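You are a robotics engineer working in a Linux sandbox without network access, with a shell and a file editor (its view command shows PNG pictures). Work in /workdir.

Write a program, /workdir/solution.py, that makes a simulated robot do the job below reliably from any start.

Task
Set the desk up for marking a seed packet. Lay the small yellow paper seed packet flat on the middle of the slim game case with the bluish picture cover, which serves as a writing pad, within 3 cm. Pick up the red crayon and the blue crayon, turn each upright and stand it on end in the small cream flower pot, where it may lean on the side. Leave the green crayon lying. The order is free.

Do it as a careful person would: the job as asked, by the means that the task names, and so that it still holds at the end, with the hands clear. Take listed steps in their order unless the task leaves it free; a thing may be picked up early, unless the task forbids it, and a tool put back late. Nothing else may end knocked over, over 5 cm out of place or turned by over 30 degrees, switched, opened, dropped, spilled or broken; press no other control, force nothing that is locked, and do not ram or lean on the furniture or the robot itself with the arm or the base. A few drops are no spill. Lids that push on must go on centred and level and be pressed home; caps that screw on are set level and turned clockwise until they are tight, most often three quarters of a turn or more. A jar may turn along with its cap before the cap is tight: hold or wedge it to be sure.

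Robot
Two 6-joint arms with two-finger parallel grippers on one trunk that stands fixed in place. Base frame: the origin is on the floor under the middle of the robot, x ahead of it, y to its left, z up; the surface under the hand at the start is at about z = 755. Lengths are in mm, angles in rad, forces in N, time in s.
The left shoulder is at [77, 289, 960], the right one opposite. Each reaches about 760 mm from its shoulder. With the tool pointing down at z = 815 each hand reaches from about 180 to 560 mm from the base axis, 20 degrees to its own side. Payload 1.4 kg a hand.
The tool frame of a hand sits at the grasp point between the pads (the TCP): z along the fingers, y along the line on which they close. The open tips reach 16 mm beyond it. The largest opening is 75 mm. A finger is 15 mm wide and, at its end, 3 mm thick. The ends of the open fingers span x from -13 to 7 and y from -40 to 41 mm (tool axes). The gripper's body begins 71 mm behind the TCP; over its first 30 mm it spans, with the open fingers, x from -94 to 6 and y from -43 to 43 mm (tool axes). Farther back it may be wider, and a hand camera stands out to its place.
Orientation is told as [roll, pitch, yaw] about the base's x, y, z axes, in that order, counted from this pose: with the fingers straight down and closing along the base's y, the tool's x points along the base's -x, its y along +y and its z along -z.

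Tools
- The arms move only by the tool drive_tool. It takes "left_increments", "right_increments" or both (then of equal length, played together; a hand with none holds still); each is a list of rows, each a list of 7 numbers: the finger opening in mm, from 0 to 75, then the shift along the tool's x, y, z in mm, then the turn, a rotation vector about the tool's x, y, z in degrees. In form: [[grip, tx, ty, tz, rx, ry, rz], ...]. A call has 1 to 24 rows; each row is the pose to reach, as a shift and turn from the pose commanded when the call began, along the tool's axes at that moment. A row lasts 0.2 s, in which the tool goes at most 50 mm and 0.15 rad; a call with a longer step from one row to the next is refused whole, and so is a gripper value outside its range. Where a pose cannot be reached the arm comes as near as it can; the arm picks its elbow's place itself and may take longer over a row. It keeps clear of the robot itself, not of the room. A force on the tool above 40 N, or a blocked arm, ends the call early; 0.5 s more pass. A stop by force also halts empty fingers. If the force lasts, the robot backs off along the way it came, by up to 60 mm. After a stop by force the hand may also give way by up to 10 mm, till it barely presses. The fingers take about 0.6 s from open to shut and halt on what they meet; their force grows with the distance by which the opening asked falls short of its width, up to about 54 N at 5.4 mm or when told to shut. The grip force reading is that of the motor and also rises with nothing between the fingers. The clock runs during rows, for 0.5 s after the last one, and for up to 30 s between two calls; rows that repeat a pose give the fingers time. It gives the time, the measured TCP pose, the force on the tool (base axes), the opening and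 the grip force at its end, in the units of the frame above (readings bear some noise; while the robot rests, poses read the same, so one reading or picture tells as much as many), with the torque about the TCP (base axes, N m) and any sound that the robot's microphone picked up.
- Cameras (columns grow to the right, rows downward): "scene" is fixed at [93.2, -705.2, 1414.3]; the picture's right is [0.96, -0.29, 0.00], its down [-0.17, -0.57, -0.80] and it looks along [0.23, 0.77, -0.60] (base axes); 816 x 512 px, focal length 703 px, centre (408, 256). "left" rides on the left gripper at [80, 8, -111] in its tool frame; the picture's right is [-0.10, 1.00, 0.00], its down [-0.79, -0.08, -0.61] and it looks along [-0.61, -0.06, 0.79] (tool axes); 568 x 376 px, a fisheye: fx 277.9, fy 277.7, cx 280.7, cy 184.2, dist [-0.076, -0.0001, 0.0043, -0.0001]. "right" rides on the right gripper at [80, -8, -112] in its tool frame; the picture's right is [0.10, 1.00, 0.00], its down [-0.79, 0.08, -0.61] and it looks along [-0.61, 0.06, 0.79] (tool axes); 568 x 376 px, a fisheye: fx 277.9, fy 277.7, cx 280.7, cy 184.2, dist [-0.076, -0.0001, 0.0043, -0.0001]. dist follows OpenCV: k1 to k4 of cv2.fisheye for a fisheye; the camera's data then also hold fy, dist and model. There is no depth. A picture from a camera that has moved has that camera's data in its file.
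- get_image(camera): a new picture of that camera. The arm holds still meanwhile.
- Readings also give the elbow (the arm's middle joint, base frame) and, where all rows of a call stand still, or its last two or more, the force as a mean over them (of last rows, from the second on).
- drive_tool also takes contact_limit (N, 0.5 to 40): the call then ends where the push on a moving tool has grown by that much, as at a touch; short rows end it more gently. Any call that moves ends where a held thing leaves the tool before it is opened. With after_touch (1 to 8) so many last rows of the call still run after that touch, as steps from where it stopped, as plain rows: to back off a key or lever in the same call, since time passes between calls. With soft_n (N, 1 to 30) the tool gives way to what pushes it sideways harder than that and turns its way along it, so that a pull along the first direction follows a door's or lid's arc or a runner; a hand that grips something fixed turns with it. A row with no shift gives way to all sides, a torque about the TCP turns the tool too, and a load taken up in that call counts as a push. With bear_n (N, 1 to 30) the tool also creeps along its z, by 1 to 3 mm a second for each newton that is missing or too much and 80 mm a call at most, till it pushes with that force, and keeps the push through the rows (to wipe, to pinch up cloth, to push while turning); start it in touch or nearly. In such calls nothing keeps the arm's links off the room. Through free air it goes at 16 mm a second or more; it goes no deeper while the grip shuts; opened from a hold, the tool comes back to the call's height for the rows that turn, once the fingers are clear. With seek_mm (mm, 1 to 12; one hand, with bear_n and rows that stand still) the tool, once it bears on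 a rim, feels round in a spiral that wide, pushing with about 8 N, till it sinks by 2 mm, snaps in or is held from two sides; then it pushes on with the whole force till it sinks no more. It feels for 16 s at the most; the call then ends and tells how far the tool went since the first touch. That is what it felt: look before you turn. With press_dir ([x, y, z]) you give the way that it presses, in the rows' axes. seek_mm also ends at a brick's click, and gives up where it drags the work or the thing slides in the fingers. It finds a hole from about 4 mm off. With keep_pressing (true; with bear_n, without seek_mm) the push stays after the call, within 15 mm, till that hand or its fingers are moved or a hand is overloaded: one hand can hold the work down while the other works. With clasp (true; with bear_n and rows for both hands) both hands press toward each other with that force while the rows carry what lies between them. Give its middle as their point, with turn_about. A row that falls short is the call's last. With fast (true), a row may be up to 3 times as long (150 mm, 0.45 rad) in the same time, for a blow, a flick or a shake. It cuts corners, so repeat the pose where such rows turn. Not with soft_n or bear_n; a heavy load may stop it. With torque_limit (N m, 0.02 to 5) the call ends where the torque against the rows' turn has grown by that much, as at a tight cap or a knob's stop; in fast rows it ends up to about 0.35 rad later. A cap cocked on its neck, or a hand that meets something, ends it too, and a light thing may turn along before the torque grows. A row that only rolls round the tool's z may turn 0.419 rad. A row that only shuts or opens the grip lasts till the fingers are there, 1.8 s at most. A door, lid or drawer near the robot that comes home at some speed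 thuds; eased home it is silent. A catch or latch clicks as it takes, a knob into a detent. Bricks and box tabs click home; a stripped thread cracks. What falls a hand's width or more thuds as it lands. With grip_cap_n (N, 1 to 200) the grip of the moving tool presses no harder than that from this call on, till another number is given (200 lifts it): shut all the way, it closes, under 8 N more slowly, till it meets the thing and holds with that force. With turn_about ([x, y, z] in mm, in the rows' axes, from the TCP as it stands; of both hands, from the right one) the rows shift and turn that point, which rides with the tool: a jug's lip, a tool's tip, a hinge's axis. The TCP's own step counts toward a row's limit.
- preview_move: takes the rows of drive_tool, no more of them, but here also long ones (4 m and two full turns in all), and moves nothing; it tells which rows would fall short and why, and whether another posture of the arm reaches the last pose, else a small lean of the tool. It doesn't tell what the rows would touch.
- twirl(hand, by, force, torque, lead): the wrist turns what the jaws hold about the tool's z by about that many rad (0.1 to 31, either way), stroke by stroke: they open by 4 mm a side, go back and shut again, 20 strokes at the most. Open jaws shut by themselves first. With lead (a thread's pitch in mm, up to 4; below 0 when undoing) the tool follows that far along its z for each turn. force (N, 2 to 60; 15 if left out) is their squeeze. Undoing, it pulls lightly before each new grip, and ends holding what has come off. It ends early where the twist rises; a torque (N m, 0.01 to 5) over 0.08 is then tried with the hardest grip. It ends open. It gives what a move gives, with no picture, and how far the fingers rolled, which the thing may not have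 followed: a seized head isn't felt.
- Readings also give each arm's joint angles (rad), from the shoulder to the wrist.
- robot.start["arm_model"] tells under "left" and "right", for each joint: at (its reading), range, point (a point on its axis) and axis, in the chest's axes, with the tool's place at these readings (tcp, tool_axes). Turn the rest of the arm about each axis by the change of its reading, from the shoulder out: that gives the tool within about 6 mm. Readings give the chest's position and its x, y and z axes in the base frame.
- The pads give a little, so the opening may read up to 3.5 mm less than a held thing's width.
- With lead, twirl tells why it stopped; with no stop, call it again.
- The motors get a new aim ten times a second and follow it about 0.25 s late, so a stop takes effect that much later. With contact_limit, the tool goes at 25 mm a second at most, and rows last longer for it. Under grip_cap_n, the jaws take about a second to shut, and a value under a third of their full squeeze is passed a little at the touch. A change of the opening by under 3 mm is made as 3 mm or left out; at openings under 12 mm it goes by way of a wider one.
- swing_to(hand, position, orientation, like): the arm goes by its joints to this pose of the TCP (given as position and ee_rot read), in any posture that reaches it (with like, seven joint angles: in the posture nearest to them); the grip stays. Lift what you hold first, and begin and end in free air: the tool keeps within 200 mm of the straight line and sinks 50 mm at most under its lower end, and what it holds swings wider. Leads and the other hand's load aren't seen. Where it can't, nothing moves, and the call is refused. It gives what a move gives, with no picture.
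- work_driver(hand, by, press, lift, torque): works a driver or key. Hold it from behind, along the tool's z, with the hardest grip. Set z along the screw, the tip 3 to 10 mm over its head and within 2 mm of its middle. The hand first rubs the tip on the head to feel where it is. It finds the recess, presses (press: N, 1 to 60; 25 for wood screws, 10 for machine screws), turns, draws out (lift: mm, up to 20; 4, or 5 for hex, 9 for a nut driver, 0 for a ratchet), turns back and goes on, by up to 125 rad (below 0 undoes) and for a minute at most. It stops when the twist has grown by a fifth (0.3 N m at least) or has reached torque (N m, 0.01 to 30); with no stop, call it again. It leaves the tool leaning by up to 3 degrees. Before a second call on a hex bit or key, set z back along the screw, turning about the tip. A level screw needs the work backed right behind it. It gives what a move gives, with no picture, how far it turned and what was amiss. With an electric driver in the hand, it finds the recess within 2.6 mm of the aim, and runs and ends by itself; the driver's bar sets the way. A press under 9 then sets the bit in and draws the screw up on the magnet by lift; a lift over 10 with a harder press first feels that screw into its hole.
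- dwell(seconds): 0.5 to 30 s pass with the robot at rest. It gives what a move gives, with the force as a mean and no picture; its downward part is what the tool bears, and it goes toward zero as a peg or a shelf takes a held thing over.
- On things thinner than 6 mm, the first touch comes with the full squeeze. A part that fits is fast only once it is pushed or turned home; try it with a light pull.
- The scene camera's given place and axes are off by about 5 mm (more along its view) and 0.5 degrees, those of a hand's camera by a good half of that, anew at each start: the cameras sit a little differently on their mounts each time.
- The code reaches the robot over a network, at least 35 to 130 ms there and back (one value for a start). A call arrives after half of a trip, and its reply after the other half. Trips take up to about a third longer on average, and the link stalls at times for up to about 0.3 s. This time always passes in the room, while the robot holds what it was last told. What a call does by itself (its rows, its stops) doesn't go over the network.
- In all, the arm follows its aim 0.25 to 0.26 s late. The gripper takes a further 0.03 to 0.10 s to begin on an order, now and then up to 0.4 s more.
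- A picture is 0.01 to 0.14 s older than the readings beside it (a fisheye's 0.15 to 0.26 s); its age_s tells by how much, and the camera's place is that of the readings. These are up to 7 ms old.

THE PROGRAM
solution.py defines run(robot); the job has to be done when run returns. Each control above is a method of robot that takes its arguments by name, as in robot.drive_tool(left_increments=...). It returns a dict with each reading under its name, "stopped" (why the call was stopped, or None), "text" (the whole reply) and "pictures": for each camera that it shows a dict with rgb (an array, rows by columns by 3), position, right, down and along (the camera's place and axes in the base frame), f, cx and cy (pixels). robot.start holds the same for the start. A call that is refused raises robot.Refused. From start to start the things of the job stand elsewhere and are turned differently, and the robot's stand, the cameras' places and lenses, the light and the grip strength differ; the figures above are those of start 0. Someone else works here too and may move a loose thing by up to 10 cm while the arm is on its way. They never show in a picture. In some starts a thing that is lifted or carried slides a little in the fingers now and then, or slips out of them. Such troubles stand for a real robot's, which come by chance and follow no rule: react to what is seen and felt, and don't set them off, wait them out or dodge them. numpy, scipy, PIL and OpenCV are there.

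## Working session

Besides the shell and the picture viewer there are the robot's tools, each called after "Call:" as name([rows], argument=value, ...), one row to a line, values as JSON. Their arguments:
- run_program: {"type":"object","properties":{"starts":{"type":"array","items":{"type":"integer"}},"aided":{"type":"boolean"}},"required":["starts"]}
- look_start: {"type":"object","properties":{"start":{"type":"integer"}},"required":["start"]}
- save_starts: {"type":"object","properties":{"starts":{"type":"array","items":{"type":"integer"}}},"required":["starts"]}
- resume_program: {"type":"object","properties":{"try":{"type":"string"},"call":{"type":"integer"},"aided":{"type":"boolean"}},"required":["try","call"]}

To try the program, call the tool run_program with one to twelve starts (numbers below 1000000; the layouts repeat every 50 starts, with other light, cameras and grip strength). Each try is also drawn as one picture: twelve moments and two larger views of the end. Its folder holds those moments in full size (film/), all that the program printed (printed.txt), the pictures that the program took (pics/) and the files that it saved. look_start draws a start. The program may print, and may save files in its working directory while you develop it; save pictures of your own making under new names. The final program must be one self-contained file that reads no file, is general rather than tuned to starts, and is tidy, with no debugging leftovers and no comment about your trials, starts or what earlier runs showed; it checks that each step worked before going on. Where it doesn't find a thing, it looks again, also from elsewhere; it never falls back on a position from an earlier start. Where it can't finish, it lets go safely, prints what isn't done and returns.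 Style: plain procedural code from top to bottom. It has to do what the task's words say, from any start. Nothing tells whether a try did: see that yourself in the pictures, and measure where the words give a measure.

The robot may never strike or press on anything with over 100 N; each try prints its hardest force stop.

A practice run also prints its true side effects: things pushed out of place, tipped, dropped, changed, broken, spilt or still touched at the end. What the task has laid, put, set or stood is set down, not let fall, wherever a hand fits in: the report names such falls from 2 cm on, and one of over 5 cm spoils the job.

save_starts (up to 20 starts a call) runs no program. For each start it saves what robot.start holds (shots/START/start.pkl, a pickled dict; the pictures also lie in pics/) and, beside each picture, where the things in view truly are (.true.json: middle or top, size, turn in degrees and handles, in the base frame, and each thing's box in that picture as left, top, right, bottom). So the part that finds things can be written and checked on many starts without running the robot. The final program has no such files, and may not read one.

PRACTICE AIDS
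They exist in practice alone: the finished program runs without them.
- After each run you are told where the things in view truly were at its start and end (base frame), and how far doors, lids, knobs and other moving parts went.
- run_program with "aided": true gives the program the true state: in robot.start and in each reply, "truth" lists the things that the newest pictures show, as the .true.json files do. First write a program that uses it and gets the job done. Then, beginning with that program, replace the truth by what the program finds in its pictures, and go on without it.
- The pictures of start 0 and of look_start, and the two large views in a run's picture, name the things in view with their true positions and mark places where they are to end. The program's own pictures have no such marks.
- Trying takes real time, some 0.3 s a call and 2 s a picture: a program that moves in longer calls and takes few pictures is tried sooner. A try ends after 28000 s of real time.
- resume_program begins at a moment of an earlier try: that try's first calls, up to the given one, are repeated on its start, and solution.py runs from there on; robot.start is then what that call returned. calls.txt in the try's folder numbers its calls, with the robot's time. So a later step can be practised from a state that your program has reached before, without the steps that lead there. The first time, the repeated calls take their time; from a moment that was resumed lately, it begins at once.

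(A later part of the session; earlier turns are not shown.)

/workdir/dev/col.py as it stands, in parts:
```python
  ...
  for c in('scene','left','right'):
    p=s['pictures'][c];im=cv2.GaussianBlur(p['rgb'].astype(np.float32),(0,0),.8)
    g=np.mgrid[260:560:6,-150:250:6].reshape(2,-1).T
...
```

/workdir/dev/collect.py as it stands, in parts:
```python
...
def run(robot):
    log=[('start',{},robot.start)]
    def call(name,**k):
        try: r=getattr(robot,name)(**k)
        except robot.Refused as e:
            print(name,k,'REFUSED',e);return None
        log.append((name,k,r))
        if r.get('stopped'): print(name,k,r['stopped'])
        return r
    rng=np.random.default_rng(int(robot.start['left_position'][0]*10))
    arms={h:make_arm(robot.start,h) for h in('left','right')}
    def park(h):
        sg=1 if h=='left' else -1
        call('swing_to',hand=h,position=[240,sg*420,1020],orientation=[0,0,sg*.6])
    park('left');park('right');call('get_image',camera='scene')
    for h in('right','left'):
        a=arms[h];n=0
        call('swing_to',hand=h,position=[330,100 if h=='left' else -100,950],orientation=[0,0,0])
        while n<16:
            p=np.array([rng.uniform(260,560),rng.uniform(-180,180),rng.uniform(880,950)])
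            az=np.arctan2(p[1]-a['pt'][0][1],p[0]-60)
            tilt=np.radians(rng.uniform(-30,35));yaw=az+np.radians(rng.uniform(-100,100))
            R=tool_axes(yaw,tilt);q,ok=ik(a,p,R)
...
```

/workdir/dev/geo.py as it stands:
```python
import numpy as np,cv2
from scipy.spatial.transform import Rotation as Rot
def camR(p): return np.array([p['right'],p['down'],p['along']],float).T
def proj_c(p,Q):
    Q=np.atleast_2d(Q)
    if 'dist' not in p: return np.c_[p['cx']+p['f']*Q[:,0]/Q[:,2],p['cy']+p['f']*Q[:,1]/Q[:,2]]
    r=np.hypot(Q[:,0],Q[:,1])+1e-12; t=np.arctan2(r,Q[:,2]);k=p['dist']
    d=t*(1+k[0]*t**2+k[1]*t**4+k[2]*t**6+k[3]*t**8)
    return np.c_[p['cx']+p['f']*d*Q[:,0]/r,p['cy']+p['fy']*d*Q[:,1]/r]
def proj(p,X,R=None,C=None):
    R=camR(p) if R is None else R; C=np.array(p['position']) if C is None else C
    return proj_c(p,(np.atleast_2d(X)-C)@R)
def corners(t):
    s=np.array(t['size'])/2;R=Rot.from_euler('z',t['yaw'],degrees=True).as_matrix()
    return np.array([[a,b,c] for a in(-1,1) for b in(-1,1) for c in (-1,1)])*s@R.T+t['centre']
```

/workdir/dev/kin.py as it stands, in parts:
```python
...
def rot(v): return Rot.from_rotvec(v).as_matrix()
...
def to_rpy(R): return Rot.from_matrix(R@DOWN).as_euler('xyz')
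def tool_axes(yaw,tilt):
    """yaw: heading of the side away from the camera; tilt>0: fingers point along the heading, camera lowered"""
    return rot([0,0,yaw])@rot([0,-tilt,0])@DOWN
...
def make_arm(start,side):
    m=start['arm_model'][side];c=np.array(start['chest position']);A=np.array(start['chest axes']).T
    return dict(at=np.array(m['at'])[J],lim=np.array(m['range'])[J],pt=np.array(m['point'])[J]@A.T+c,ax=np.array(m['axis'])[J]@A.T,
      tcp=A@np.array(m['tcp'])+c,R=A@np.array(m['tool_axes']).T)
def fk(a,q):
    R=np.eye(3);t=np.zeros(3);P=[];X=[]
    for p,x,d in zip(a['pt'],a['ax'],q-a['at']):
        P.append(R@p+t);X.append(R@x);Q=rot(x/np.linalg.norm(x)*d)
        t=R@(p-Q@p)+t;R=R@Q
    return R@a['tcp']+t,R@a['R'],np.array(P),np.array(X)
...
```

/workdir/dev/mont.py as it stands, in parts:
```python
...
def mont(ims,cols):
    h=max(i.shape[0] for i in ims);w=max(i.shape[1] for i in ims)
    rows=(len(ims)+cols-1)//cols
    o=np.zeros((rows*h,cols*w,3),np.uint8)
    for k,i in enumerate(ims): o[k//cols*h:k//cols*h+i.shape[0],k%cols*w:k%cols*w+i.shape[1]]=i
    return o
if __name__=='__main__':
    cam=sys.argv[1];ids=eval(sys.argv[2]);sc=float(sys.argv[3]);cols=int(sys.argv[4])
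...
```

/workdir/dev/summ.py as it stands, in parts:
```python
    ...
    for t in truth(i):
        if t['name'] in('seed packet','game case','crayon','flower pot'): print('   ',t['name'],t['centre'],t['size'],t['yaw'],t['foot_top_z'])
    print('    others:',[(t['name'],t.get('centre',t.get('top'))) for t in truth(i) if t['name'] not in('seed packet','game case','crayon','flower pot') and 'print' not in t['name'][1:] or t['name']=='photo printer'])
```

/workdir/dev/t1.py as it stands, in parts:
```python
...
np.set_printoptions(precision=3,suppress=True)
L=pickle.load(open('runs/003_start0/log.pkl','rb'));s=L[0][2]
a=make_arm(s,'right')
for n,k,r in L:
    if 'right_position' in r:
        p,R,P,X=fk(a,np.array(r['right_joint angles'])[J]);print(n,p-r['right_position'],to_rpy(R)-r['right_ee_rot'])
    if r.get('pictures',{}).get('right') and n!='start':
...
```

View /tmp/a.png

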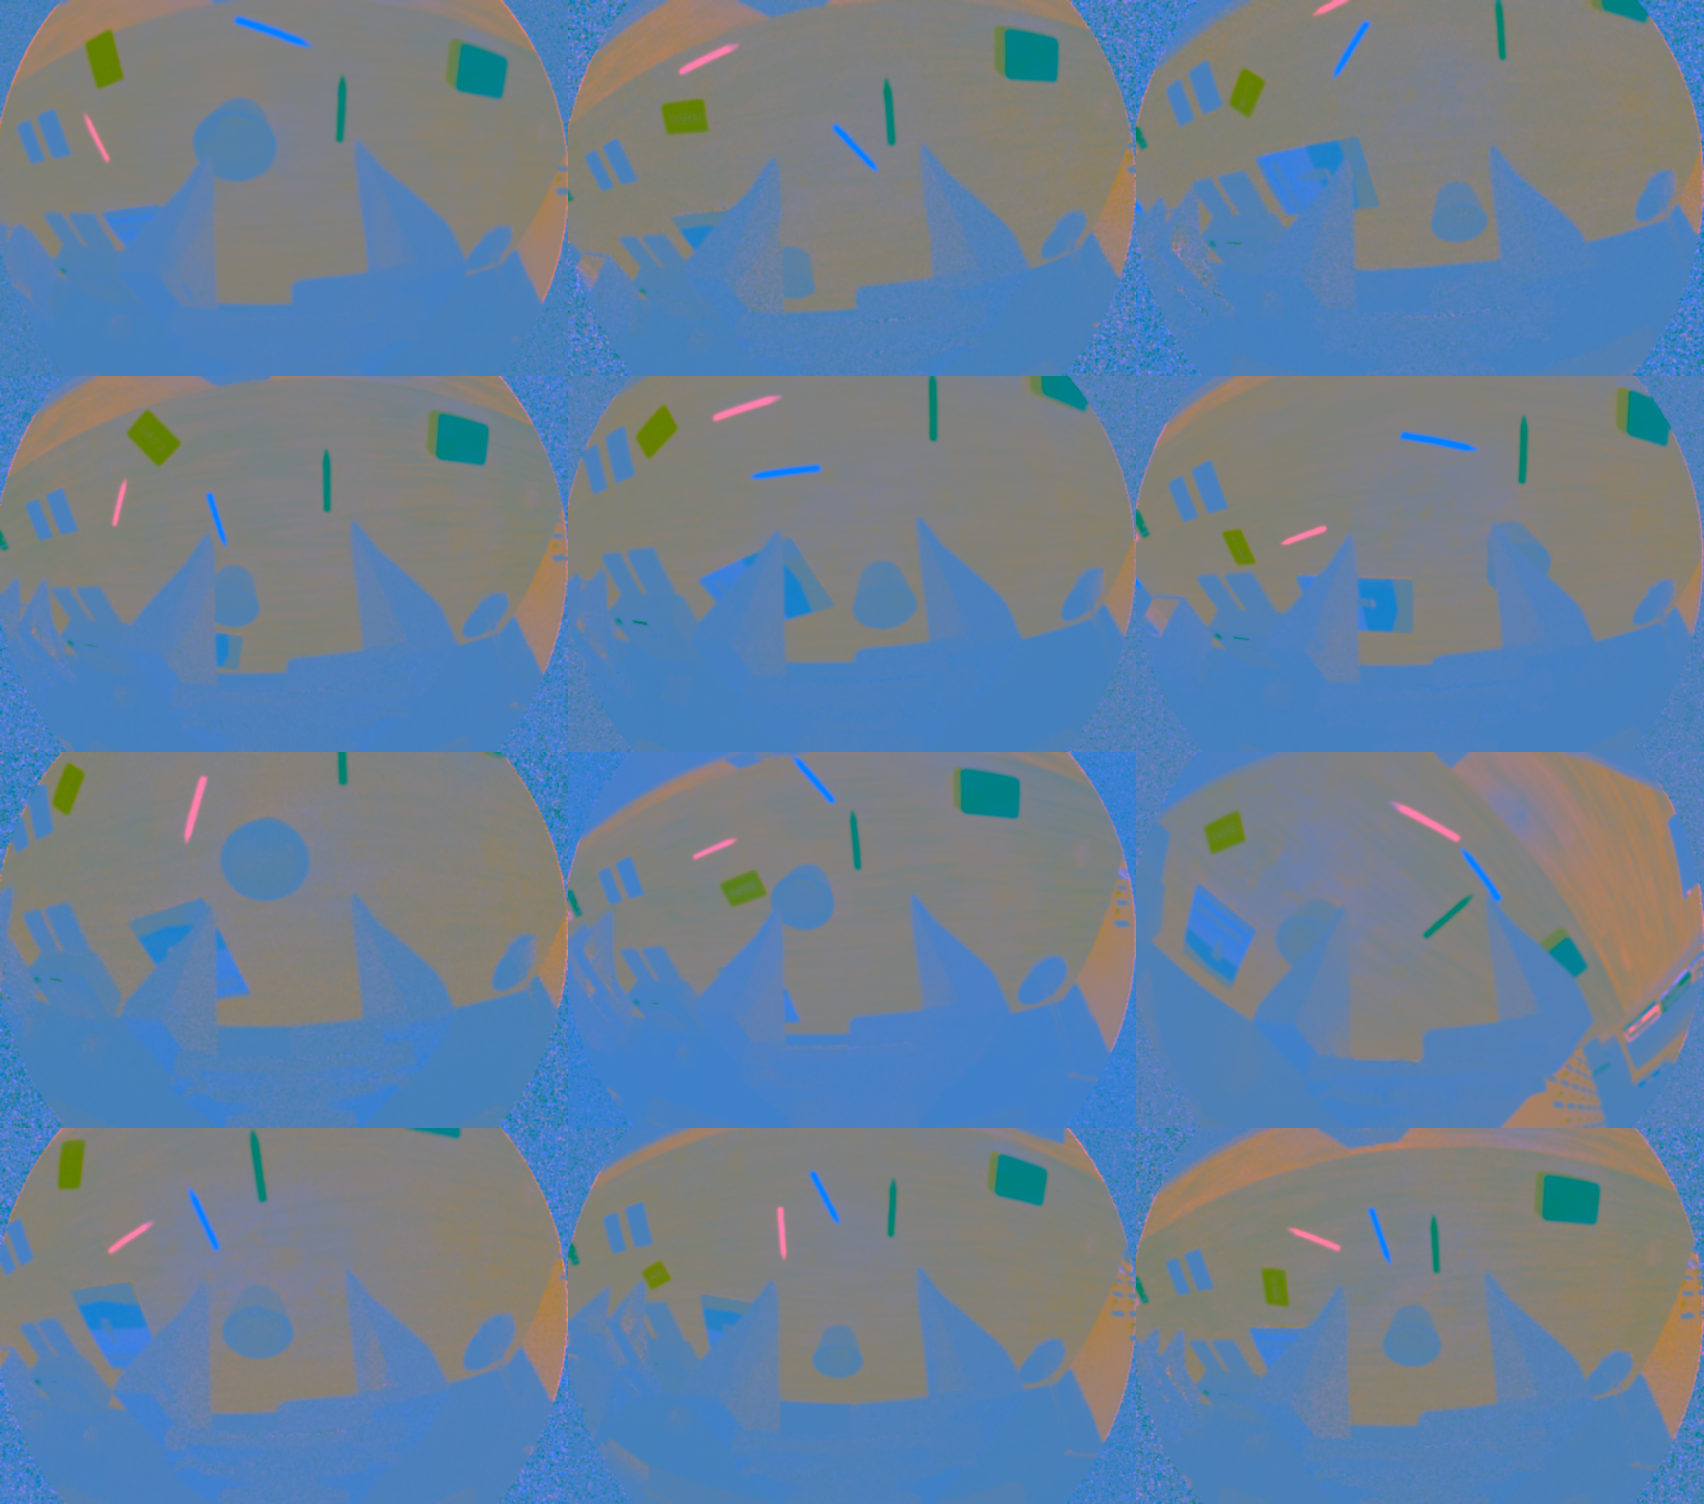

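```bash
cd /workdir; cat > dev/gt.py <<'E'
import sys;sys.path.insert(0,'/workdir/dev')
from geo import *
from kin import *
import pickle
from scipy.optimize import least_squares
from scipy import ndimage as ndi
def ring(r,n=24): a=np.arange(n)*2*np.pi/n;return np.c_[r*np.cos(a),r*np.sin(a)]
def box(s): return np.array([[a,b,c] for a in(-1,1) for b in(-1,1) for c in (-1,1)])*np.array(s)/2
def shape(t):
    n=t['name']
    if n=='crayon': return np.vstack([np.c_[np.full(12,x),ring(r,12)] for x,r in((-37.5,4.5),(26,4.5),(37.5,1.3))])
    if n=='flower pot': return np.vstack([np.c_[ring(r),np.full(24,z)] for z,r in((-32,26),(-10,35),(32,41.5))])
    if n in('seed packet','game case','blank photo card','expired card'): return box(t['size'])
def world(t):
    c=np.array(t['centre']);c[2]=755+t['size'][2]/2
    return shape(t)@rot([0,0,np.radians(t['yaw'])]).T+c
def chroma(p):
    im=cv2.GaussianBlur(p['rgb'].astype(np.float32),(0,0),.8);L=np.log(im+4);a=L[...,0]-L[...,1];b=L[...,1]-L[...,2]
    k=(a>.15)&(a<.45)&(b>.25)&(b<.65)&(im[...,0]>80)
    a0,b0=np.median(a[k]),np.median(b[k])
    return a-a0,b-b0,im
def sil(p,P,R,C,step=3):
    Q=(P-C)@R;m=Q.mean(0);m/=np.linalg.norm(m)
    if m[2]<.3 or (Q@m).min()<10: return np.zeros((0,3)),np.zeros((0,2))
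    e1=np.cross([0,1,0],m);e1/=np.linalg.norm(e1);e2=np.cross(m,e1)
    g=np.c_[Q@e1,Q@e2]/(Q@m)[:,None]
    h=cv2.convexHull((g*1000).astype(np.float32),returnPoints=False).ravel()
    V=P[h];u=proj(p,V,R,C);d=np.linalg.norm(np.roll(u,-1,0)-u,axis=1);cum=np.r_[0,np.cumsum(d)]
    s=np.arange(step/2,cum[-1],step);k=np.searchsorted(cum,s,side='right')-1;f=((s-cum[k])/d[k])[:,None]
    D=np.roll(V,-1,0)[k]-V[k];X=V[k]+f*D
    t=proj(p,X+D*.01,R,C)-proj(p,X,R,C);t/=np.linalg.norm(t,axis=1)[:,None]
    return X,np.c_[t[:,1],-t[:,0]]
def edges(F,u,n,L):
    ts=np.arange(-L-3,L+3.1,.5)
    g=u[:,None]+n[:,None]*ts[None,:,None]
    v=ndi.map_coordinates(F,[g[...,1],g[...,0]],order=1,cval=np.nan)
    ins=v[:,2:-10];out=v[:,10:-2];out2=v[:,12:];mid=ts[6:-6]
    sc=np.where((out<.13)&(out2<.11)&(ins>.14),(v[:,4:-8]-v[:,8:-4])/(ins+.05),0);sc=np.nan_to_num(sc)*np.exp(-.3*(mid/L)**2)
    k=sc.argmax(1);ok=sc.max(1)>.2;i=np.arange(len(u))
    gr=np.nan_to_num(v[:,:-1]-v[:,1:]).clip(0);w=np.stack([gr[i,k+6+j] for j in range(-4,4)],1)**2
    t=mid[k]+(w@(np.arange(-4,4)*.5+.25))/(w.sum(1)+1e-9)
    return u+n*t[:,None],ok
def fit(p,T,piv,x0=None,draw=None):
    A,B,im=chroma(p);F=np.hypot(A,B*.8);F[im.max(2)<15]=np.nan
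    R0=camR(p);C0=np.array(p['position']);Ps=[world(t) for t in T if shape(t) is not None]
    def pose(x): Q=rot(x[:3]/100);return Q@R0,piv+Q@(C0-piv)+x[3:]
    # coarse search over rotations about the pivot
    if x0 is None:
        pts=[];
        for t in T:
            c=np.array(t.get('centre',[0,0,0]));d=rot([0,0,np.radians(t.get('yaw',0))])
            if t['name']=='crayon': pts+=[(c+d@[s,0,0],1) for s in(-25,-12,0,12,25)]+[(c+d@[s,w,0],-.4) for s in(-25,0,25) for w in(-14,14)]+[(c+d@[s,0,0],-1) for s in(-50,50)]
            if t['name'] in('seed packet','blank photo card','game case'):
                hs=np.array(t['size'])/2
                for a,b in((1,1),(1,-1),(-1,1),(-1,-1),(0,1),(0,-1),(1,0),(-1,0)):
                    pts+=[(c+d@[a*(hs[0]-7),b*(hs[1]-7),0],.5),(c+d@[a*(hs[0]+9),b*(hs[1]+9),0],-.5)]
        X=np.array([a for a,b in pts]);w=np.array([b for a,b in pts]);M=cv2.GaussianBlur((np.nan_to_num(F)>.17).astype(np.float32),(0,0),3)
        best=(-1e9,);rng=np.random.default_rng(0)
        def sc(x):
            u=proj(p,X,*pose(x));return ndi.map_coordinates(M,[u[:,1],u[:,0]],order=1)@w-.01*x@x*.3
        xs=rng.normal(size=(1500,6))*[5,5,5,4,4,4]
        for sg in(2,1,.5):
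            s=np.array([sc(x) for x in xs]);top=xs[np.argsort(-s)[:10]];xs=np.vstack([top,np.repeat(top,30,0)+rng.normal(size=(300,6))*sg])
        x=top[0]
    else: x=x0
    for L in(8,6,4,3,2):
        R,C=pose(x);S=[sil(p,P,R,C) for P in Ps];X=np.vstack([a for a,b in S]);n=np.vstack([b for a,b in S])
        wt=np.concatenate([np.full(len(a),.4 if len(P)==72 else 1) for (a,b),P in zip(S,Ps)])
        e,ok=edges(F,proj(p,X,R,C),n,L);X,n,e,wt=X[ok],n[ok],e[ok],wt[ok]
        r=least_squares(lambda x:np.r_[((proj(p,X,*pose(x))-e)*n).sum(1)*wt,x/20],x,loss='cauchy',f_scale=max(.7,L/3));x=r.x
    cov=np.linalg.inv(r.jac.T@r.jac)
    if draw is not None:
        o=p['rgb'][:,:,::-1].copy()
        for a in proj(p,np.vstack([a for a,b in S]),*pose(x)): cv2.circle(o,tuple(a.round().astype(int)),0,(255,0,255))
        for a in e: cv2.circle(o,tuple(a.round().astype(int)),0,(0,255,0))
        draw.append(o)
    return x,np.sqrt(np.diag(cov)),ok.sum(),np.median(np.abs(r.fun)),pose(x)
def all_truth(L):
    T={}
    for n,k,r in L:
        for t in r.get('truth',[]): T[(t['name'],tuple(t.get('centre',[])))]=t
    return list(T.values())
if __name__=='__main__':
  from mont import mont
  np.set_printoptions(precision=1,suppress=True,linewidth=200)
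  for d in sys.argv[1:]:
    L=pickle.load(open(d+'/log.pkl','rb'));T=all_truth(L);out=[];D=[]
    for n,k,r in L:
        if 'right_position' in r: last=r
        if n=='get_image':
            h=k['camera'];p=r['pictures'][h];piv=np.array(last[h+'_position'] if h!='scene' else [400,0,755])
            x,sd,nn,med,(R,C)=fit(p,T,piv,draw=D)
            print(h,np.degrees(x[:3]/100),x[3:],'sd',sd,nn,med.round(2),np.array(last[h+'_joint angles'])[J] if h!='scene' else '')
            out.append(dict(h=h,x=x,sd=sd,n=nn,med=med,R=R,C=C,p={a:b for a,b in p.items() if a!='rgb'},last={a:b for a,b in last.items() if a not in('pictures','truth')}))
    pickle.dump(out,open(d+'/gt.pkl','wb'));cv2.imwrite('/tmp/a.png',mont([x for x in D if x.shape[1]<600][:12],3))
E
time python3 dev/gt.py runs/004_start16
```

```text
scene [ 0.2 -1.  -0.8] [ 1.5 -3.5  0.7] sd [0.2 0.5 0.3 0.2 0.6 0.8] 389 0.41 
right [ 1.3 -2.8 -3.5] [-16.5   7.6 -10. ] sd [1.1 1.  0.1 1.4 1.6 1.7] 218 0.24 [ 1.2  0.8  1.1  1.4  1.8 -0.9]
right [ 1.1  0.5 -2. ] [-6.   1.9  2. ] sd [0.8 0.9 0.7 2.  1.  1.1] 184 0.35 [ 0.9  0.7  1.4  0.8  1.2 -0.8]
right [ 2.8 -1.2 -3.3] [-9.7 -1.5 -5.4] sd [0.2 0.6 0.1 1.1 0.4 0.6] 338 0.35 [ 1.1  0.9  0.9  1.3  2.  -1.4]
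right [ 3.2 -2.6 -2.8] [-10.1   9.7   2.3] sd [0.4 0.4 0.3 0.5 0.6 0.5] 259 0.42 [0.7 0.6 1.3 0.8 1.7 0.3]
right [ 3.3 -2.8 -2.3] [-14.3   9.4   3.5] sd [0.4 0.3 0.4 0.5 0.9 0.4] 223 0.43 [0.7 0.6 1.4 0.7 1.7 0.3]
scene [ 0.1 -0.8 -0.7] [ 1.6 -3.5  0.8] sd [0.2 0.6 0.3 0.2 0.5 0.8] 340 0.42 
right [ 3.3 -3.  -2.9] [-12.3   9.6   1.6] sd [0.3 0.3 0.3 0.6 0.6 0.5] 251 0.49 [0.7 0.6 1.3 0.8 1.7 0.3]
right [ 0.7 -2.9 -3.2] [ 4.9  1.8 -2.2] sd [0.1 0.3 0.1 0.6 0.2 0.4] 496 0.35 [0.3 0.6 1.5 1.2 1.4 1. ]
right [ 2.4  1.2 -1. ] [-5.7  5.2  2.3] sd [1.7 1.4 1.2 2.2 2.5 1.7] 150 0.37 [ 0.9  0.7  1.2  0.7  1.4 -0.3]
right [ 0.8 -1.  -2.9] [-10.    2.2   1.4] sd [0.5 0.6 0.3 0.9 0.5 0.9] 204 0.27 [ 0.8  0.3  1.8  1.   1.4 -1.4]
right [ 1.1 -0.6 -2.6] [-8.8  4.8  2.9] sd [0.3 0.3 0.2 0.7 0.4 0.8] 279 0.26 [ 0.7  0.2  1.9  0.9  1.3 -0.9]
right [ 1.2 -0.7 -2.6] [-8.5  4.4  3.4] sd [0.3 0.3 0.2 0.6 0.4 0.8] 284 0.29 [ 0.7  0.2  2.   0.8  1.3 -0.9]
scene [ 0.9 -0.1 -0.5] [ 1.9 -3.4  2.1] sd [0.5 0.4 0.2 0.3 0.6 0.9] 341 0.35 
right [ 1.1 -0.6 -2.6] [-8.9  4.7  3. ] sd [0.3 0.3 0.2 0.7 0.4 0.8] 280 0.26 [ 0.7  0.2  1.9  0.9  1.3 -0.9]
right [ 2.3 -0.2 -2.6] [-7.6  6.8  4. ] sd [0.9 1.  0.5 1.9 1.8 1.2] 171 0.24 [ 0.8  0.5  1.4  0.6  1.4 -0.2]
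right [ 3.6 -2.5 -2. ] [0.5 8.1 3.6] sd [0.1 0.2 0.2 0.4 0.3 0.4] 398 0.31 [0.7 0.2 2.1 0.6 2.1 1. ]
right [ 1.3  0.2 -2.8] [-7.8  6.9  4.5] sd [1.4 1.1 0.5 2.3 3.  1.9] 146 0.24 [ 0.8  0.4  1.5  0.7  1.3 -0.5]
right [ 2.2 -2.4 -4.4] [-13.   -8.8   2. ] sd [0.3 0.3 0.2 0.7 0.6 0.4] 401 0.61 [ 0.3  0.7  1.2  1.3  1.3 -1.6]
right [ 1.2 -2.  -3.6] [-9.9 -3.3  2.5] sd [0.2 0.2 0.2 0.5 0.4 0.2] 357 0.31 [ 0.3  0.7  1.2  1.2  1.3 -1.6]
scene [ 0.5  0.4 -0.6] [ 2.  -5.   2.5] sd [0.6 0.7 0.3 0.3 0.8 0.9] 238 0.34 
right [ 1.1 -2.  -3.5] [-10.   -3.3   2.3] sd [0.2 0.2 0.2 0.6 0.5 0.2] 361 0.3 [ 0.3  0.7  1.2  1.3  1.3 -1.6]
right [ 2.8 -1.5 -3. ] [-11.3   1.9  -5.1] sd [0.4 0.6 0.1 1.1 0.6 0.6] 363 0.32 [ 1.   0.6  1.4  1.3  1.9 -1.2]
right [ 1.9 -4.6 -2. ] [-1.6  2.5 -1.1] sd [0.2 0.2 0.2 0.6 0.4 0.4] 284 0.29 [0.5 0.6 1.3 1.3 2.  1.7]
right [ 2.2 -3.3 -2.3] [-3.9  7.4  1.1] sd [0.2 0.2 0.2 0.6 0.4 0.5] 314 0.42 [0.5 0.7 1.1 1.2 1.7 0.9]
right [-0.1  0.  -2.4] [-7.3  0.2  1.3] sd [0.4 0.5 0.5 1.  0.9 0.3] 184 0.31 [ 0.8  0.8  1.   1.2  1.  -1.4]
right [ 0.1  0.1 -2. ] [-7.8  0.8  0.9] sd [0.4 0.4 0.4 0.7 0.8 0.3] 204 0.32 [ 0.7  0.8  1.1  1.1  1.  -1.4]
scene [ 0.3 -0.6 -0.6] [ 1.6 -3.6  1.1] sd [0.3 0.6 0.3 0.2 0.6 0.8] 360 0.43 
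right [-0.1  0.1 -2.1] [-7.4  0.4  0.5] sd [0.4 0.4 0.4 0.8 0.9 0.3] 196 0.34 [ 0.7  0.8  1.   1.2  1.  -1.4]
left [-1.6 -6.   2.4] [-9.9 -3.3  3.7] sd [0.4 0.3 0.3 0.7 0.7 0.4] 264 0.35 [0.6 0.8 1.1 1.2 1.7 1.2]
left [-2.2 -4.9  2.2] [ 0.1 -9.2  4.4] sd [0.2 0.2 0.2 0.5 0.4 0.5] 332 0.28 [ 0.6  0.3  1.7  1.1  1.5 -1.4]
left [-1.4 -5.1  2.2] [-1.1 -3.4  4.1] sd [0.5 0.5 0.3 1.  0.9 0.3] 240 0.21 [0.5 0.8 1.  1.3 1.7 1.6]
left [-2.3 -6.9  1. ] [-10.7  -5.6   2.8] sd [0.5 0.6 0.4 1.  1.2 0.8] 224 0.48 [0.7 0.5 1.6 1.1 2.  1.4]
left [-3.1 -5.1  1.8] [-4.6 -5.7  6.7] sd [0.4 0.6 0.3 1.1 0.7 0.7] 214 0.26 [0.7 0.5 1.6 1.  2.  1.4]
scene [ 0.5 -1.2 -0.9] [ 1.8 -2.8  0.1] sd [0.4 0.6 0.3 0.3 0.7 1.1] 365 0.48 
left [-2.2 -6.9  0.9] [-10.7  -6.1   2.6] sd [0.5 0.5 0.4 0.9 1.1 0.7] 222 0.45 [0.7 0.5 1.6 1.1 2.  1.4]
left [-1.5 -4.9  1.9] [-0.1 -0.6  1.5] sd [0.5 0.3 0.2 0.8 1.  0.5] 246 0.33 [0.4 0.5 1.5 1.1 1.6 0.8]
left [-1.3 -7.3  1.1] [-5.6  0.5 -1.1] sd [0.5 0.5 0.3 0.7 1.1 0.6] 240 0.59 [0.5 0.4 1.6 1.  1.7 1. ]
left [-3.5 -3.6  2.5] [ -6.1 -10.9  10.2] sd [0.1 0.2 0.1 0.4 0.4 0.6] 418 0.41 [0.9 0.4 1.7 0.7 1.6 0. ]
left [-2.7 -5.2  1.3] [ -1.3 -12.6  -3. ] sd [0.2 0.5 0.2 1.  0.4 0.6] 270 0.21 [ 0.8  0.4  1.6  1.4  1.7 -0.4]
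left [-2.8 -5.2  1.4] [ -1.7 -12.8  -2.4] sd [0.2 0.5 0.2 0.8 0.4 0.5] 275 0.22 [ 0.8  0.4  1.7  1.3  1.7 -0.4]
scene [ 0.9 -0.5 -0.6] [ 1.8 -3.   1.3] sd [0.4 0.7 0.4 0.3 0.7 1.1] 362 0.43 
left [-2.8 -5.3  1.4] [ -1.2 -12.7  -2.9] sd [0.2 0.5 0.2 1.  0.4 0.6] 272 0.22 [ 0.8  0.4  1.6  1.4  1.7 -0.4]
left [-1.8 -3.3  1.7] [  0.6  12.3 -10.1] sd [0.4 0.4 0.2 0.8 0.8 0.6] 230 0.36 [0.3 0.8 1.2 1.4 1.2 0.9]
left [-4.1 -3.3  2.3] [-13.3 -17.5   2.1] sd [0.2 0.3 0.2 0.7 0.5 0.9] 251 0.36 [ 1.1  0.9  0.9  1.2  1.5 -0.4]
left [ 1.6 -4.7  2.9] [-4.1  1.3 -0.3] sd [0.7 0.7 0.2 1.6 1.3 0.9] 191 0.23 [0.2 0.7 1.2 1.4 1.3 1.4]
left [ 0.8 -4.9  2. ] [ 4.2  5.7 -6. ] sd [0.4 0.6 0.3 0.8 0.5 0.8] 220 0.23 [0.2 0.9 1.  1.4 1.4 0.9]
left [ 1.4 -5.1  2.2] [ 2.6  3.8 -4.2] sd [0.4 0.5 0.3 0.7 0.4 0.6] 210 0.26 [0.2 0.9 1.1 1.3 1.4 0.9]
scene [ 0.2 -1.2 -0.8] [ 1.5 -3.3  0.5] sd [0.2 0.5 0.2 0.2 0.5 0.8] 395 0.38 
left [ 0.8 -5.1  2. ] [ 4.6  6.  -6.1] sd [0.3 0.6 0.3 0.7 0.5 0.6] 221 0.22 [0.2 0.9 1.  1.4 1.4 0.9]
left [-1.3 -7.2  1. ] [-16.   -7.1   0.8] sd [0.6 0.5 0.2 0.9 1.1 0.6] 248 0.42 [0.6 0.6 1.2 1.3 1.7 1.6]
left [-2.2 -4.1  3.3] [-8.9 -8.1 11. ] sd [0.2 0.3 0.3 1.  0.5 0.5] 305 0.36 [ 0.6  0.6  1.3  0.8  1.2 -0.6]
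left [-3.2 -4.   2. ] [ -7.7 -16.6   6. ] sd [0.2 0.3 0.1 0.8 0.4 1.1] 350 0.35 [ 0.9  0.3  1.6  1.2  1.4 -1.6]
left [-1.3 -5.   1.6] [-0.3 -1.8  0.8] sd [0.3 0.3 0.2 0.7 0.6 0.5] 259 0.28 [0.4 0.6 1.5 1.1 1.6 0.5]
left [-1.4 -5.   1.7] [-0.  -2.5  1. ] sd [0.3 0.3 0.2 0.7 0.5 0.4] 248 0.25 [0.4 0.6 1.5 1.  1.6 0.5]
scene [ 0.3 -1.4 -0.9] [ 1.7 -2.8 -0.4] sd [0.3 0.5 0.3 0.3 0.7 1. ] 387 0.46 
left [-1.2 -5.   1.7] [-0.5 -2.2 -0.3] sd [0.3 0.3 0.2 0.7 0.6 0.5] 269 0.29 [0.4 0.6 1.4 1.1 1.6 0.5]
real	0m7.696s
user	0m7.687s
sys	0m0.160s
```

View /tmp/a.png

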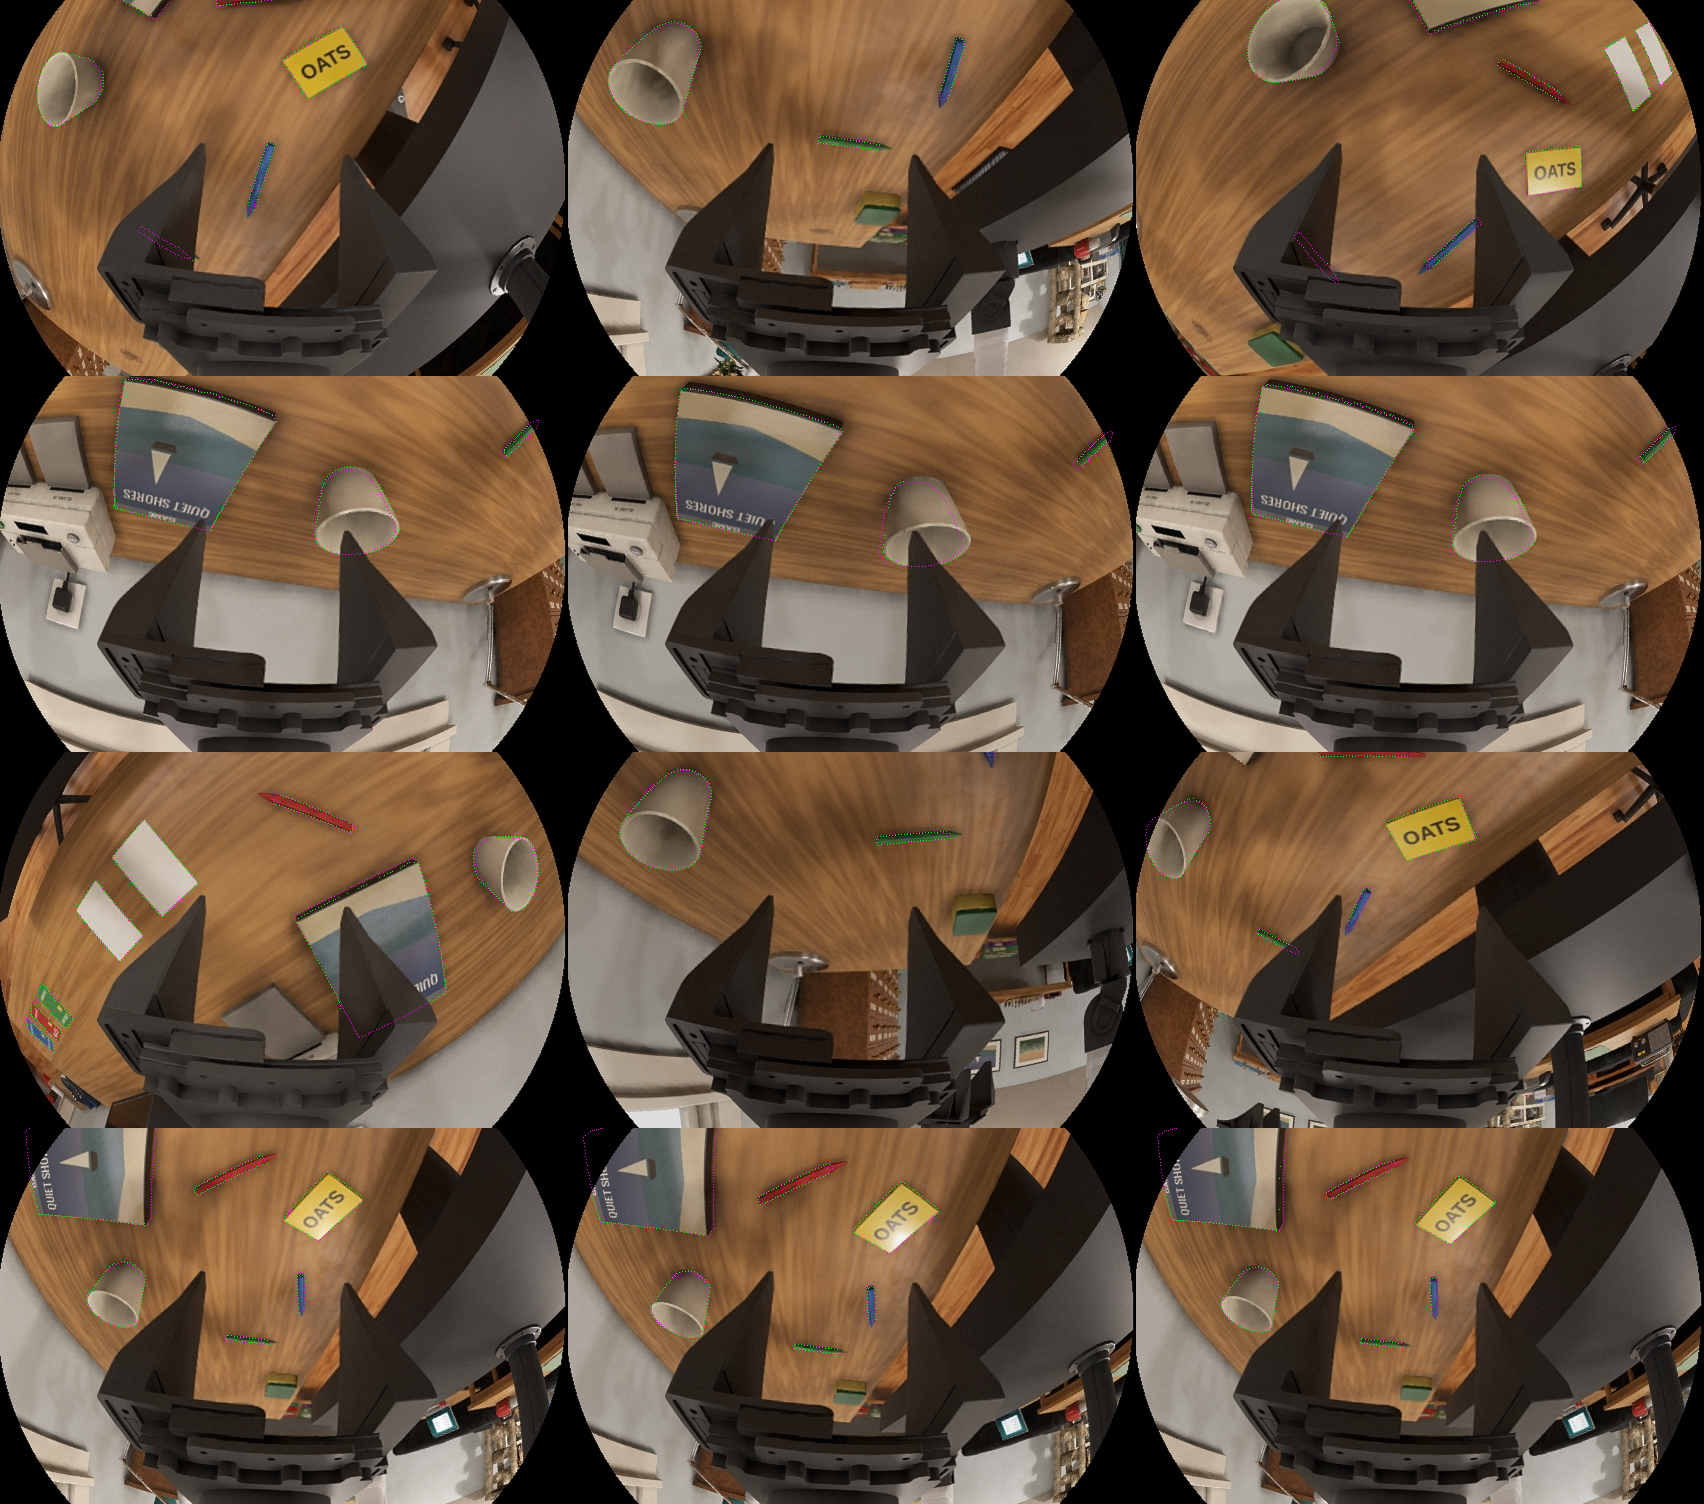

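```bash
cd /workdir; sed -i 's/return x,np.sqrt(np.diag(cov)),/fit.cov=cov\n    return x,np.sqrt(np.diag(cov)),/; s/out.append(dict(h=h,/out.append(dict(cov=fit.cov,h=h,/' dev/gt.py; python3 dev/gt.py runs/004_start16 runs/004_start1 runs/004_start2 > /tmp/gt.txt; cat > dev/model.py <<'E'
import sys;sys.path.insert(0,'/workdir/dev')
from geo import *
from kin import *
import pickle
np.set_printoptions(precision=1,suppress=True,linewidth=200)
def basis(a,q,kind):
    p,R,P,X=fk(a,q);cols=[];sd=[]
    tw=lambda w,c:np.r_[w*100,np.cross(w,p-c)]
    if 'j' in kind:
        for i in range(6): cols.append(tw(X[i],P[i]));sd.append(.04)
    if 'c' in kind:
        C=p+R@[80,0,-111]
        for i in range(3): cols.append(tw(R[:,i],C));sd.append(.006)
        for i in range(3): cols.append(np.r_[0,0,0,R[:,i]]);sd.append(2.5)
    if 'g' in kind:
        masses=[((P[1]+P[2])/2,1.0),((P[2]+P[3])/2,1.0),(P[4],.6),(p+R@[-44,0,-110],.7)];first=[0,0,1,2,2,3]
        for i in range(1,6):
            t=sum(np.cross((c-P[i])/1000,[0,0,-9.8*m])@X[i] for c,m in masses[first[i]:]);cols.append(tw(X[i],P[i])*t);sd.append(.01 if i<3 else .05)
    if 's' in kind:
        for i in range(6): cols.append(tw(X[i],P[i])*(q[i]-[.6,.6,1.4,1,1.57,0][i]));sd.append(.03)
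    if 'b' in kind:
        for i in range(3): cols.append(tw(np.eye(3)[i],P[0]));sd.append(.01)
        for i in range(3): cols.append(np.r_[0,0,0,np.eye(3)[i]]);sd.append(4)
    if 'l' in kind:
        for i in range(1,5):
            d=P[i+1]-P[i];d/=np.linalg.norm(d);e=np.cross(d,X[i])
            if np.linalg.norm(e)<.1: continue
            cols+= [np.r_[0,0,0,d],tw(d,P[i]),tw(e,P[i])];sd+=[3,.01,.01]
    return np.array(cols).T,np.array(sd)
if __name__=='__main__':
  for d in sys.argv[1:]:
    G=pickle.load(open(d+'/gt.pkl','rb'));s=pickle.load(open(d+'/log.pkl','rb'))[0][2]
    for h in('left','right'):
        a=make_arm(s,h);g=[o for o in G if o['h']==h and o['med']<.6 and o['n']>120];print(d,h,len(g))
        for kind in('jc','jcg','jcs','jcb','jcl','jcgsbl'):
            B=[basis(a,np.array(o['last'][h+'_joint angles'])[J],kind) for o in g];sd=B[0][1]
            W=[np.linalg.cholesky(np.linalg.inv(o['cov']*4+np.diag([.3,.3,.3,1,1,1])**2)).T for o in g]
            def solve(idx):
                A=np.vstack([W[i]@B[i][0] for i in idx]+[np.diag(1/sd)]);y=np.r_[np.concatenate([W[i]@g[i]['x'] for i in idx]),sd*0]
                return np.linalg.lstsq(A,y,rcond=None)[0]
            th=solve(range(len(g)));e=np.array([o['x']-b[0]@th for o,b in zip(g,B)]);e[:,:3]*=.573
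            print('  ',kind,'rms',np.sqrt((e**2).mean(0)),'joint deg',np.degrees(th[:6]),'cam',np.degrees(th[6:9]),th[9:12],np.degrees(th[12:18]) if kind in('jcg','jcs') else '')
E
python3 dev/model.py runs/004_start16 runs/004_start1 runs/004_start2
```

```text
runs/004_start16 left 24
   jc rms [0.7 0.9 0.6 4.8 3.9 3.7] joint deg [ 1.9 -3.7  8.2 -9.1  1.1  3.5] cam [ 0.  -0.5 -0.4] [ -5.6   7.2 -13.3] 
   jcg rms [0.9 1.  0.5 4.7 3.6 2.8] joint deg [ 1.7 -7.2  5.9 -8.2  1.   3.3] cam [ 0.  -0.2 -0.3] [-7.3  6.1 -7.4] [ 0.3  0.5 -0.3  5.9  0.1]
   jcs rms [0.9 1.  0.5 3.6 2.9 2.9] joint deg [ 1.7 -4.8  7.  -7.   1.   3.4] cam [-0.1 -0.2 -0.3] [-3.9  5.7 -1.1] [ 2.2  1.1 -0.9 -1.1 -1.8 -0.3]
   jcb rms [0.6 0.8 0.6 3.6 2.  2.1] joint deg [ 0.7  0.4  0.2 -5.6  1.1  2.5] cam [-0.1 -0.2 -0.2] [-2.6  4.4 -8.5] 
   jcl rms [0.7 0.8 0.4 4.1 3.6 2.5] joint deg [ 2.2 -1.1  3.5 -6.4  1.8  2. ] cam [-0.1  0.  -0.3] [ -7.5   5.3 -17.8] 
   jcgsbl rms [0.7 0.8 0.4 3.3 2.1 2. ] joint deg [ 0.9 -1.4 -0.1 -4.6  1.8  1.8] cam [-0.  -0.1 -0.2] [-2.4  4.8 -2.4] 
runs/004_start16 right 23
   jc rms [0.6 0.7 0.5 4.4 3.3 2.9] joint deg [ 0.5 -1.9  4.6 -5.1  0.   3.6] cam [-0.2 -0.2 -0.1] [-2.1  3.5 -6.6] 
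   jcg rms [0.7 0.7 0.5 4.  3.2 2.1] joint deg [ 0.5 -4.3  3.1 -4.3 -0.   3.5] cam [-0.2 -0.4 -0. ] [-1.6  3.1 -1.2] [0.2 0.3 0.2 3.2 0. ]
   jcs rms [0.7 0.7 0.4 3.8 2.8 2.1] joint deg [ 0.5 -2.9  4.9 -4.6 -0.   3.4] cam [-0.2 -0.4 -0. ] [-1.1  3.  -1.1] [ 0.5  0.2 -1.2 -0.9 -1.  -0.2]
   jcb rms [0.5 0.6 0.5 3.6 1.6 1.5] joint deg [-0.1  1.  -0.6 -2.3 -0.5  3.1] cam [-0.4 -0.1 -0. ] [-0.4  2.7 -3.2] 
   jcl rms [0.7 0.6 0.5 3.5 3.2 1.9] joint deg [ 0.8 -0.   1.6 -4.   0.2  2.6] cam [-0.4 -0.2 -0. ] [-2.8  2.4 -8.1] 
   jcgsbl rms [0.5 0.6 0.5 3.5 1.9 1.4] joint deg [-0.2  2.   0.  -2.8 -0.8  2.8] cam [-0.5 -0.3 -0. ] [-0.3  2.5 -1.3] 
runs/004_start1 left 24
   jc rms [0.5 0.8 0.3 2.7 2.4 3.1] joint deg [ 0.1  1.3 -0.1  0.1  1.8 -2.4] cam [ 0.1  0.1 -0. ] [-2.6  1.7 -0.7] 
   jcg rms [0.5 0.8 0.3 2.6 2.3 2.9] joint deg [ 0.1  1.5 -0.3  0.6  1.9 -2.4] cam [ 0.2 -0.1 -0. ] [-2.2  1.4  3.1] [-0.  -0.1  0.9  3.4 -0. ]
   jcs rms [0.5 0.8 0.3 2.5 2.3 2.9] joint deg [ 0.1  1.   0.3  0.   1.9 -2.5] cam [0.2 0.1 0. ] [-3.6  1.3  0.2] [-0.5 -1.1 -0.9 -0.5 -0.8 -0.1]
   jcb rms [0.5 0.8 0.3 2.6 2.3 2.8] joint deg [ 0.1  1.4 -0.3  1.4  1.2 -2.4] cam [-0.1 -0.1 -0. ] [-2.8  1.4 -1.3] 
   jcl rms [0.5 0.8 0.3 2.6 2.4 2.8] joint deg [ 0.2  0.9  0.3  0.5  2.1 -2.2] cam [0.1 0.2 0. ] [-2.8  1.  -0.2] 
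   jcgsbl rms [0.5 0.8 0.3 2.4 2.2 2.5] joint deg [ 0.7  2.6  1.5  0.   1.8 -2.4] cam [ 0.1 -0.1  0. ] [-3.3  1.2  1.8] 
runs/004_start1 right 23
   jc rms [0.6 0.9 0.3 3.8 3.3 3. ] joint deg [ 0.8 -2.5  4.9 -6.5 -1.   3.1] cam [ 0.8 -0.2 -0.1] [ 1.6  3.7 -1.7] 
   jcg rms [0.5 0.9 0.3 3.5 3.3 2.1] joint deg [ 0.9 -5.7  3.6 -6.5 -0.7  3.3] cam [ 0.7  0.1 -0.1] [0.  3.5 1.5] [ 0.3  0.4 -0.1  1.8 -0. ]
   jcs rms [0.6 0.8 0.4 3.2 2.3 2.2] joint deg [ 0.8 -3.7  6.  -6.7 -0.7  3.3] cam [ 0.7  0.  -0.1] [0.3 4.  1.5] [ 1.3 -0.  -1.5 -0.8 -0.3  0.1]
   jcb rms [0.4 0.9 0.3 3.4 1.3 1.7] joint deg [-0.1  0.2  0.8 -5.2 -1.   2.2] cam [ 0.4 -0.1 -0. ] [ 1.   1.8 -1.6] 
   jcl rms [0.5 0.9 0.3 3.6 2.6 2. ] joint deg [ 0.9 -0.9  2.  -6.1  1.3  1.8] cam [ 0.6 -0.1 -0.1] [ 1.2  2.6 -3.1] 
   jcgsbl rms [0.3 0.9 0.3 3.4 1.1 1.5] joint deg [ 0.1 -0.5 -0.  -5.5 -0.2  2.3] cam [ 0.4 -0.1 -0. ] [0.4 1.7 0.5] 
runs/004_start2 left 24
   jc rms [0.5 1.2 0.3 4.4 4.2 2.7] joint deg [ 0.8 -1.2  2.  -3.6 -0.1 -1.6] cam [-0.7  0.4  0.1] [-2.3 -2.1  1.3] 
   jcg rms [0.6 1.2 0.3 4.1 4.1 2.5] joint deg [ 0.8 -3.9  5.1 -4.  -0.1 -1.5] cam [-0.6  0.4  0.1] [-2.5 -1.8  3.6] [ 0.2 -0.6  1.1  0.9  0. ]
   jcs rms [0.5 1.2 0.3 4.1 3.7 2.7] joint deg [ 0.8 -1.8  2.7 -4.1 -0.1 -1.5] cam [-0.7  0.5  0.1] [-2.9 -2.   1.7] [ 0.7  0.6 -0.7 -0.2 -0.1  0.1]
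   jcb rms [0.4 1.2 0.2 3.4 2.2 2.6] joint deg [-0.   1.4 -1.3 -2.6 -0.  -2.3] cam [-0.4  0.4  0.1] [-2.4 -1.6 -0.2] 
   jcl rms [0.5 1.2 0.2 3.7 3.9 2.7] joint deg [ 0.7 -0.   0.3 -3.3  0.5 -3. ] cam [-0.5  0.4  0.1] [-2.8 -1.3  2.5] 
   jcgsbl rms [0.4 1.1 0.2 3.1 2.  2.4] joint deg [-0.5 -1.2 -0.4 -2.7 -1.1 -2.3] cam [-0.5  0.4  0.1] [-2.3 -1.8  1. ] 
runs/004_start2 right 24
   jc rms [0.5 0.7 0.3 2.8 2.  2.1] joint deg [ 1.2 -0.3  1.3 -1.3  3.4  0.6] cam [ 0.2 -0.6 -0.1] [0.1 3.6 2.1] 
   jcg rms [0.5 0.7 0.3 2.9 2.  1.9] joint deg [ 1.2 -1.   4.3 -1.3  3.4  0.6] cam [ 0.1 -0.6 -0.1] [0.2 3.5 3.5] [ 0.1 -0.7  1.1  0.4  0. ]
   jcs rms [0.5 0.7 0.3 2.8 2.1 2.1] joint deg [ 1.2 -0.3  1.6 -1.6  3.4  0.6] cam [ 0.2 -0.6 -0.1] [-0.1  3.7  1.4] [-0.3 -0.1 -0.3 -0.1  0.1 -0.1]
   jcb rms [0.4 0.7 0.3 2.6 1.9 1.6] joint deg [ 0.8  0.1  1.3 -1.1  2.8  0.3] cam [ 0.3 -0.6 -0.1] [0.5 3.6 0.7] 
   jcl rms [0.5 0.8 0.3 2.7 1.9 1.8] joint deg [ 1.8 -0.5  1.8 -1.8  3.1  0.2] cam [ 0.2 -0.6 -0.1] [0.1 3.7 5.2] 
   jcgsbl rms [0.4 0.7 0.2 2.5 1.9 1.4] joint deg [ 1.2  0.1  3.  -2.3  3.4  0.2] cam [ 0.1 -0.7 -0.1] [0.7 3.2 1.4] 
```

```bash
cd /workdir; cat > dev/collect2.py <<'E'
import pickle
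def run(robot):
    log=[('start',{},robot.start)]
    def call(name,**k):
        try: r=getattr(robot,name)(**k)
        except robot.Refused as e:
            print(name,k,'REFUSED',e);return None
        log.append((name,k,r))
        if r.get('stopped'): print(name,k,r['stopped'])
        return r
    def sw(h,p,yaw,tilt): return call('swing_to',hand=h,position=p,orientation=to_rpy(tool_axes(np.radians(yaw),np.radians(tilt))).tolist())
    sw('left',[400,200,900],-60,0)
    sw('left',[400,120,880],-90,45)
    sw('right',[400,-60,880],0,0)
    for g in(75,9):
        call('drive_tool',right_increments=[[g,0,0,0,0,0,0]]*3)
        call('get_image',camera='left');call('get_image',camera='right');call('get_image',camera='scene')
    sw('left',[420,60,860],-90,45);call('get_image',camera='left')
    sw('left',[400,120,880],-90,45)
    sw('right',[400,-60,880],-70,0)
    call('get_image',camera='left');call('get_image',camera='scene')
    sw('right',[400,-60,880],90,0)
    call('get_image',camera='left');call('get_image',camera='scene')
    sw('right',[400,-60,900],0,45)
    call('get_image',camera='left');call('get_image',camera='scene')
    sw('left',[400,200,900],-60,0)
    for g in(75,60,45,30,20,9,0):
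        call('drive_tool',right_increments=[[g,0,0,0,0,0,0]]*3,left_increments=[[g,0,0,0,0,0,0]]*3)
        call('get_image',camera='left');call('get_image',camera='right')
    pickle.dump(log,open('log.pkl','wb'))
E
cat dev/kin.py dev/collect2.py > solution.py
```

```text
(no output)
```

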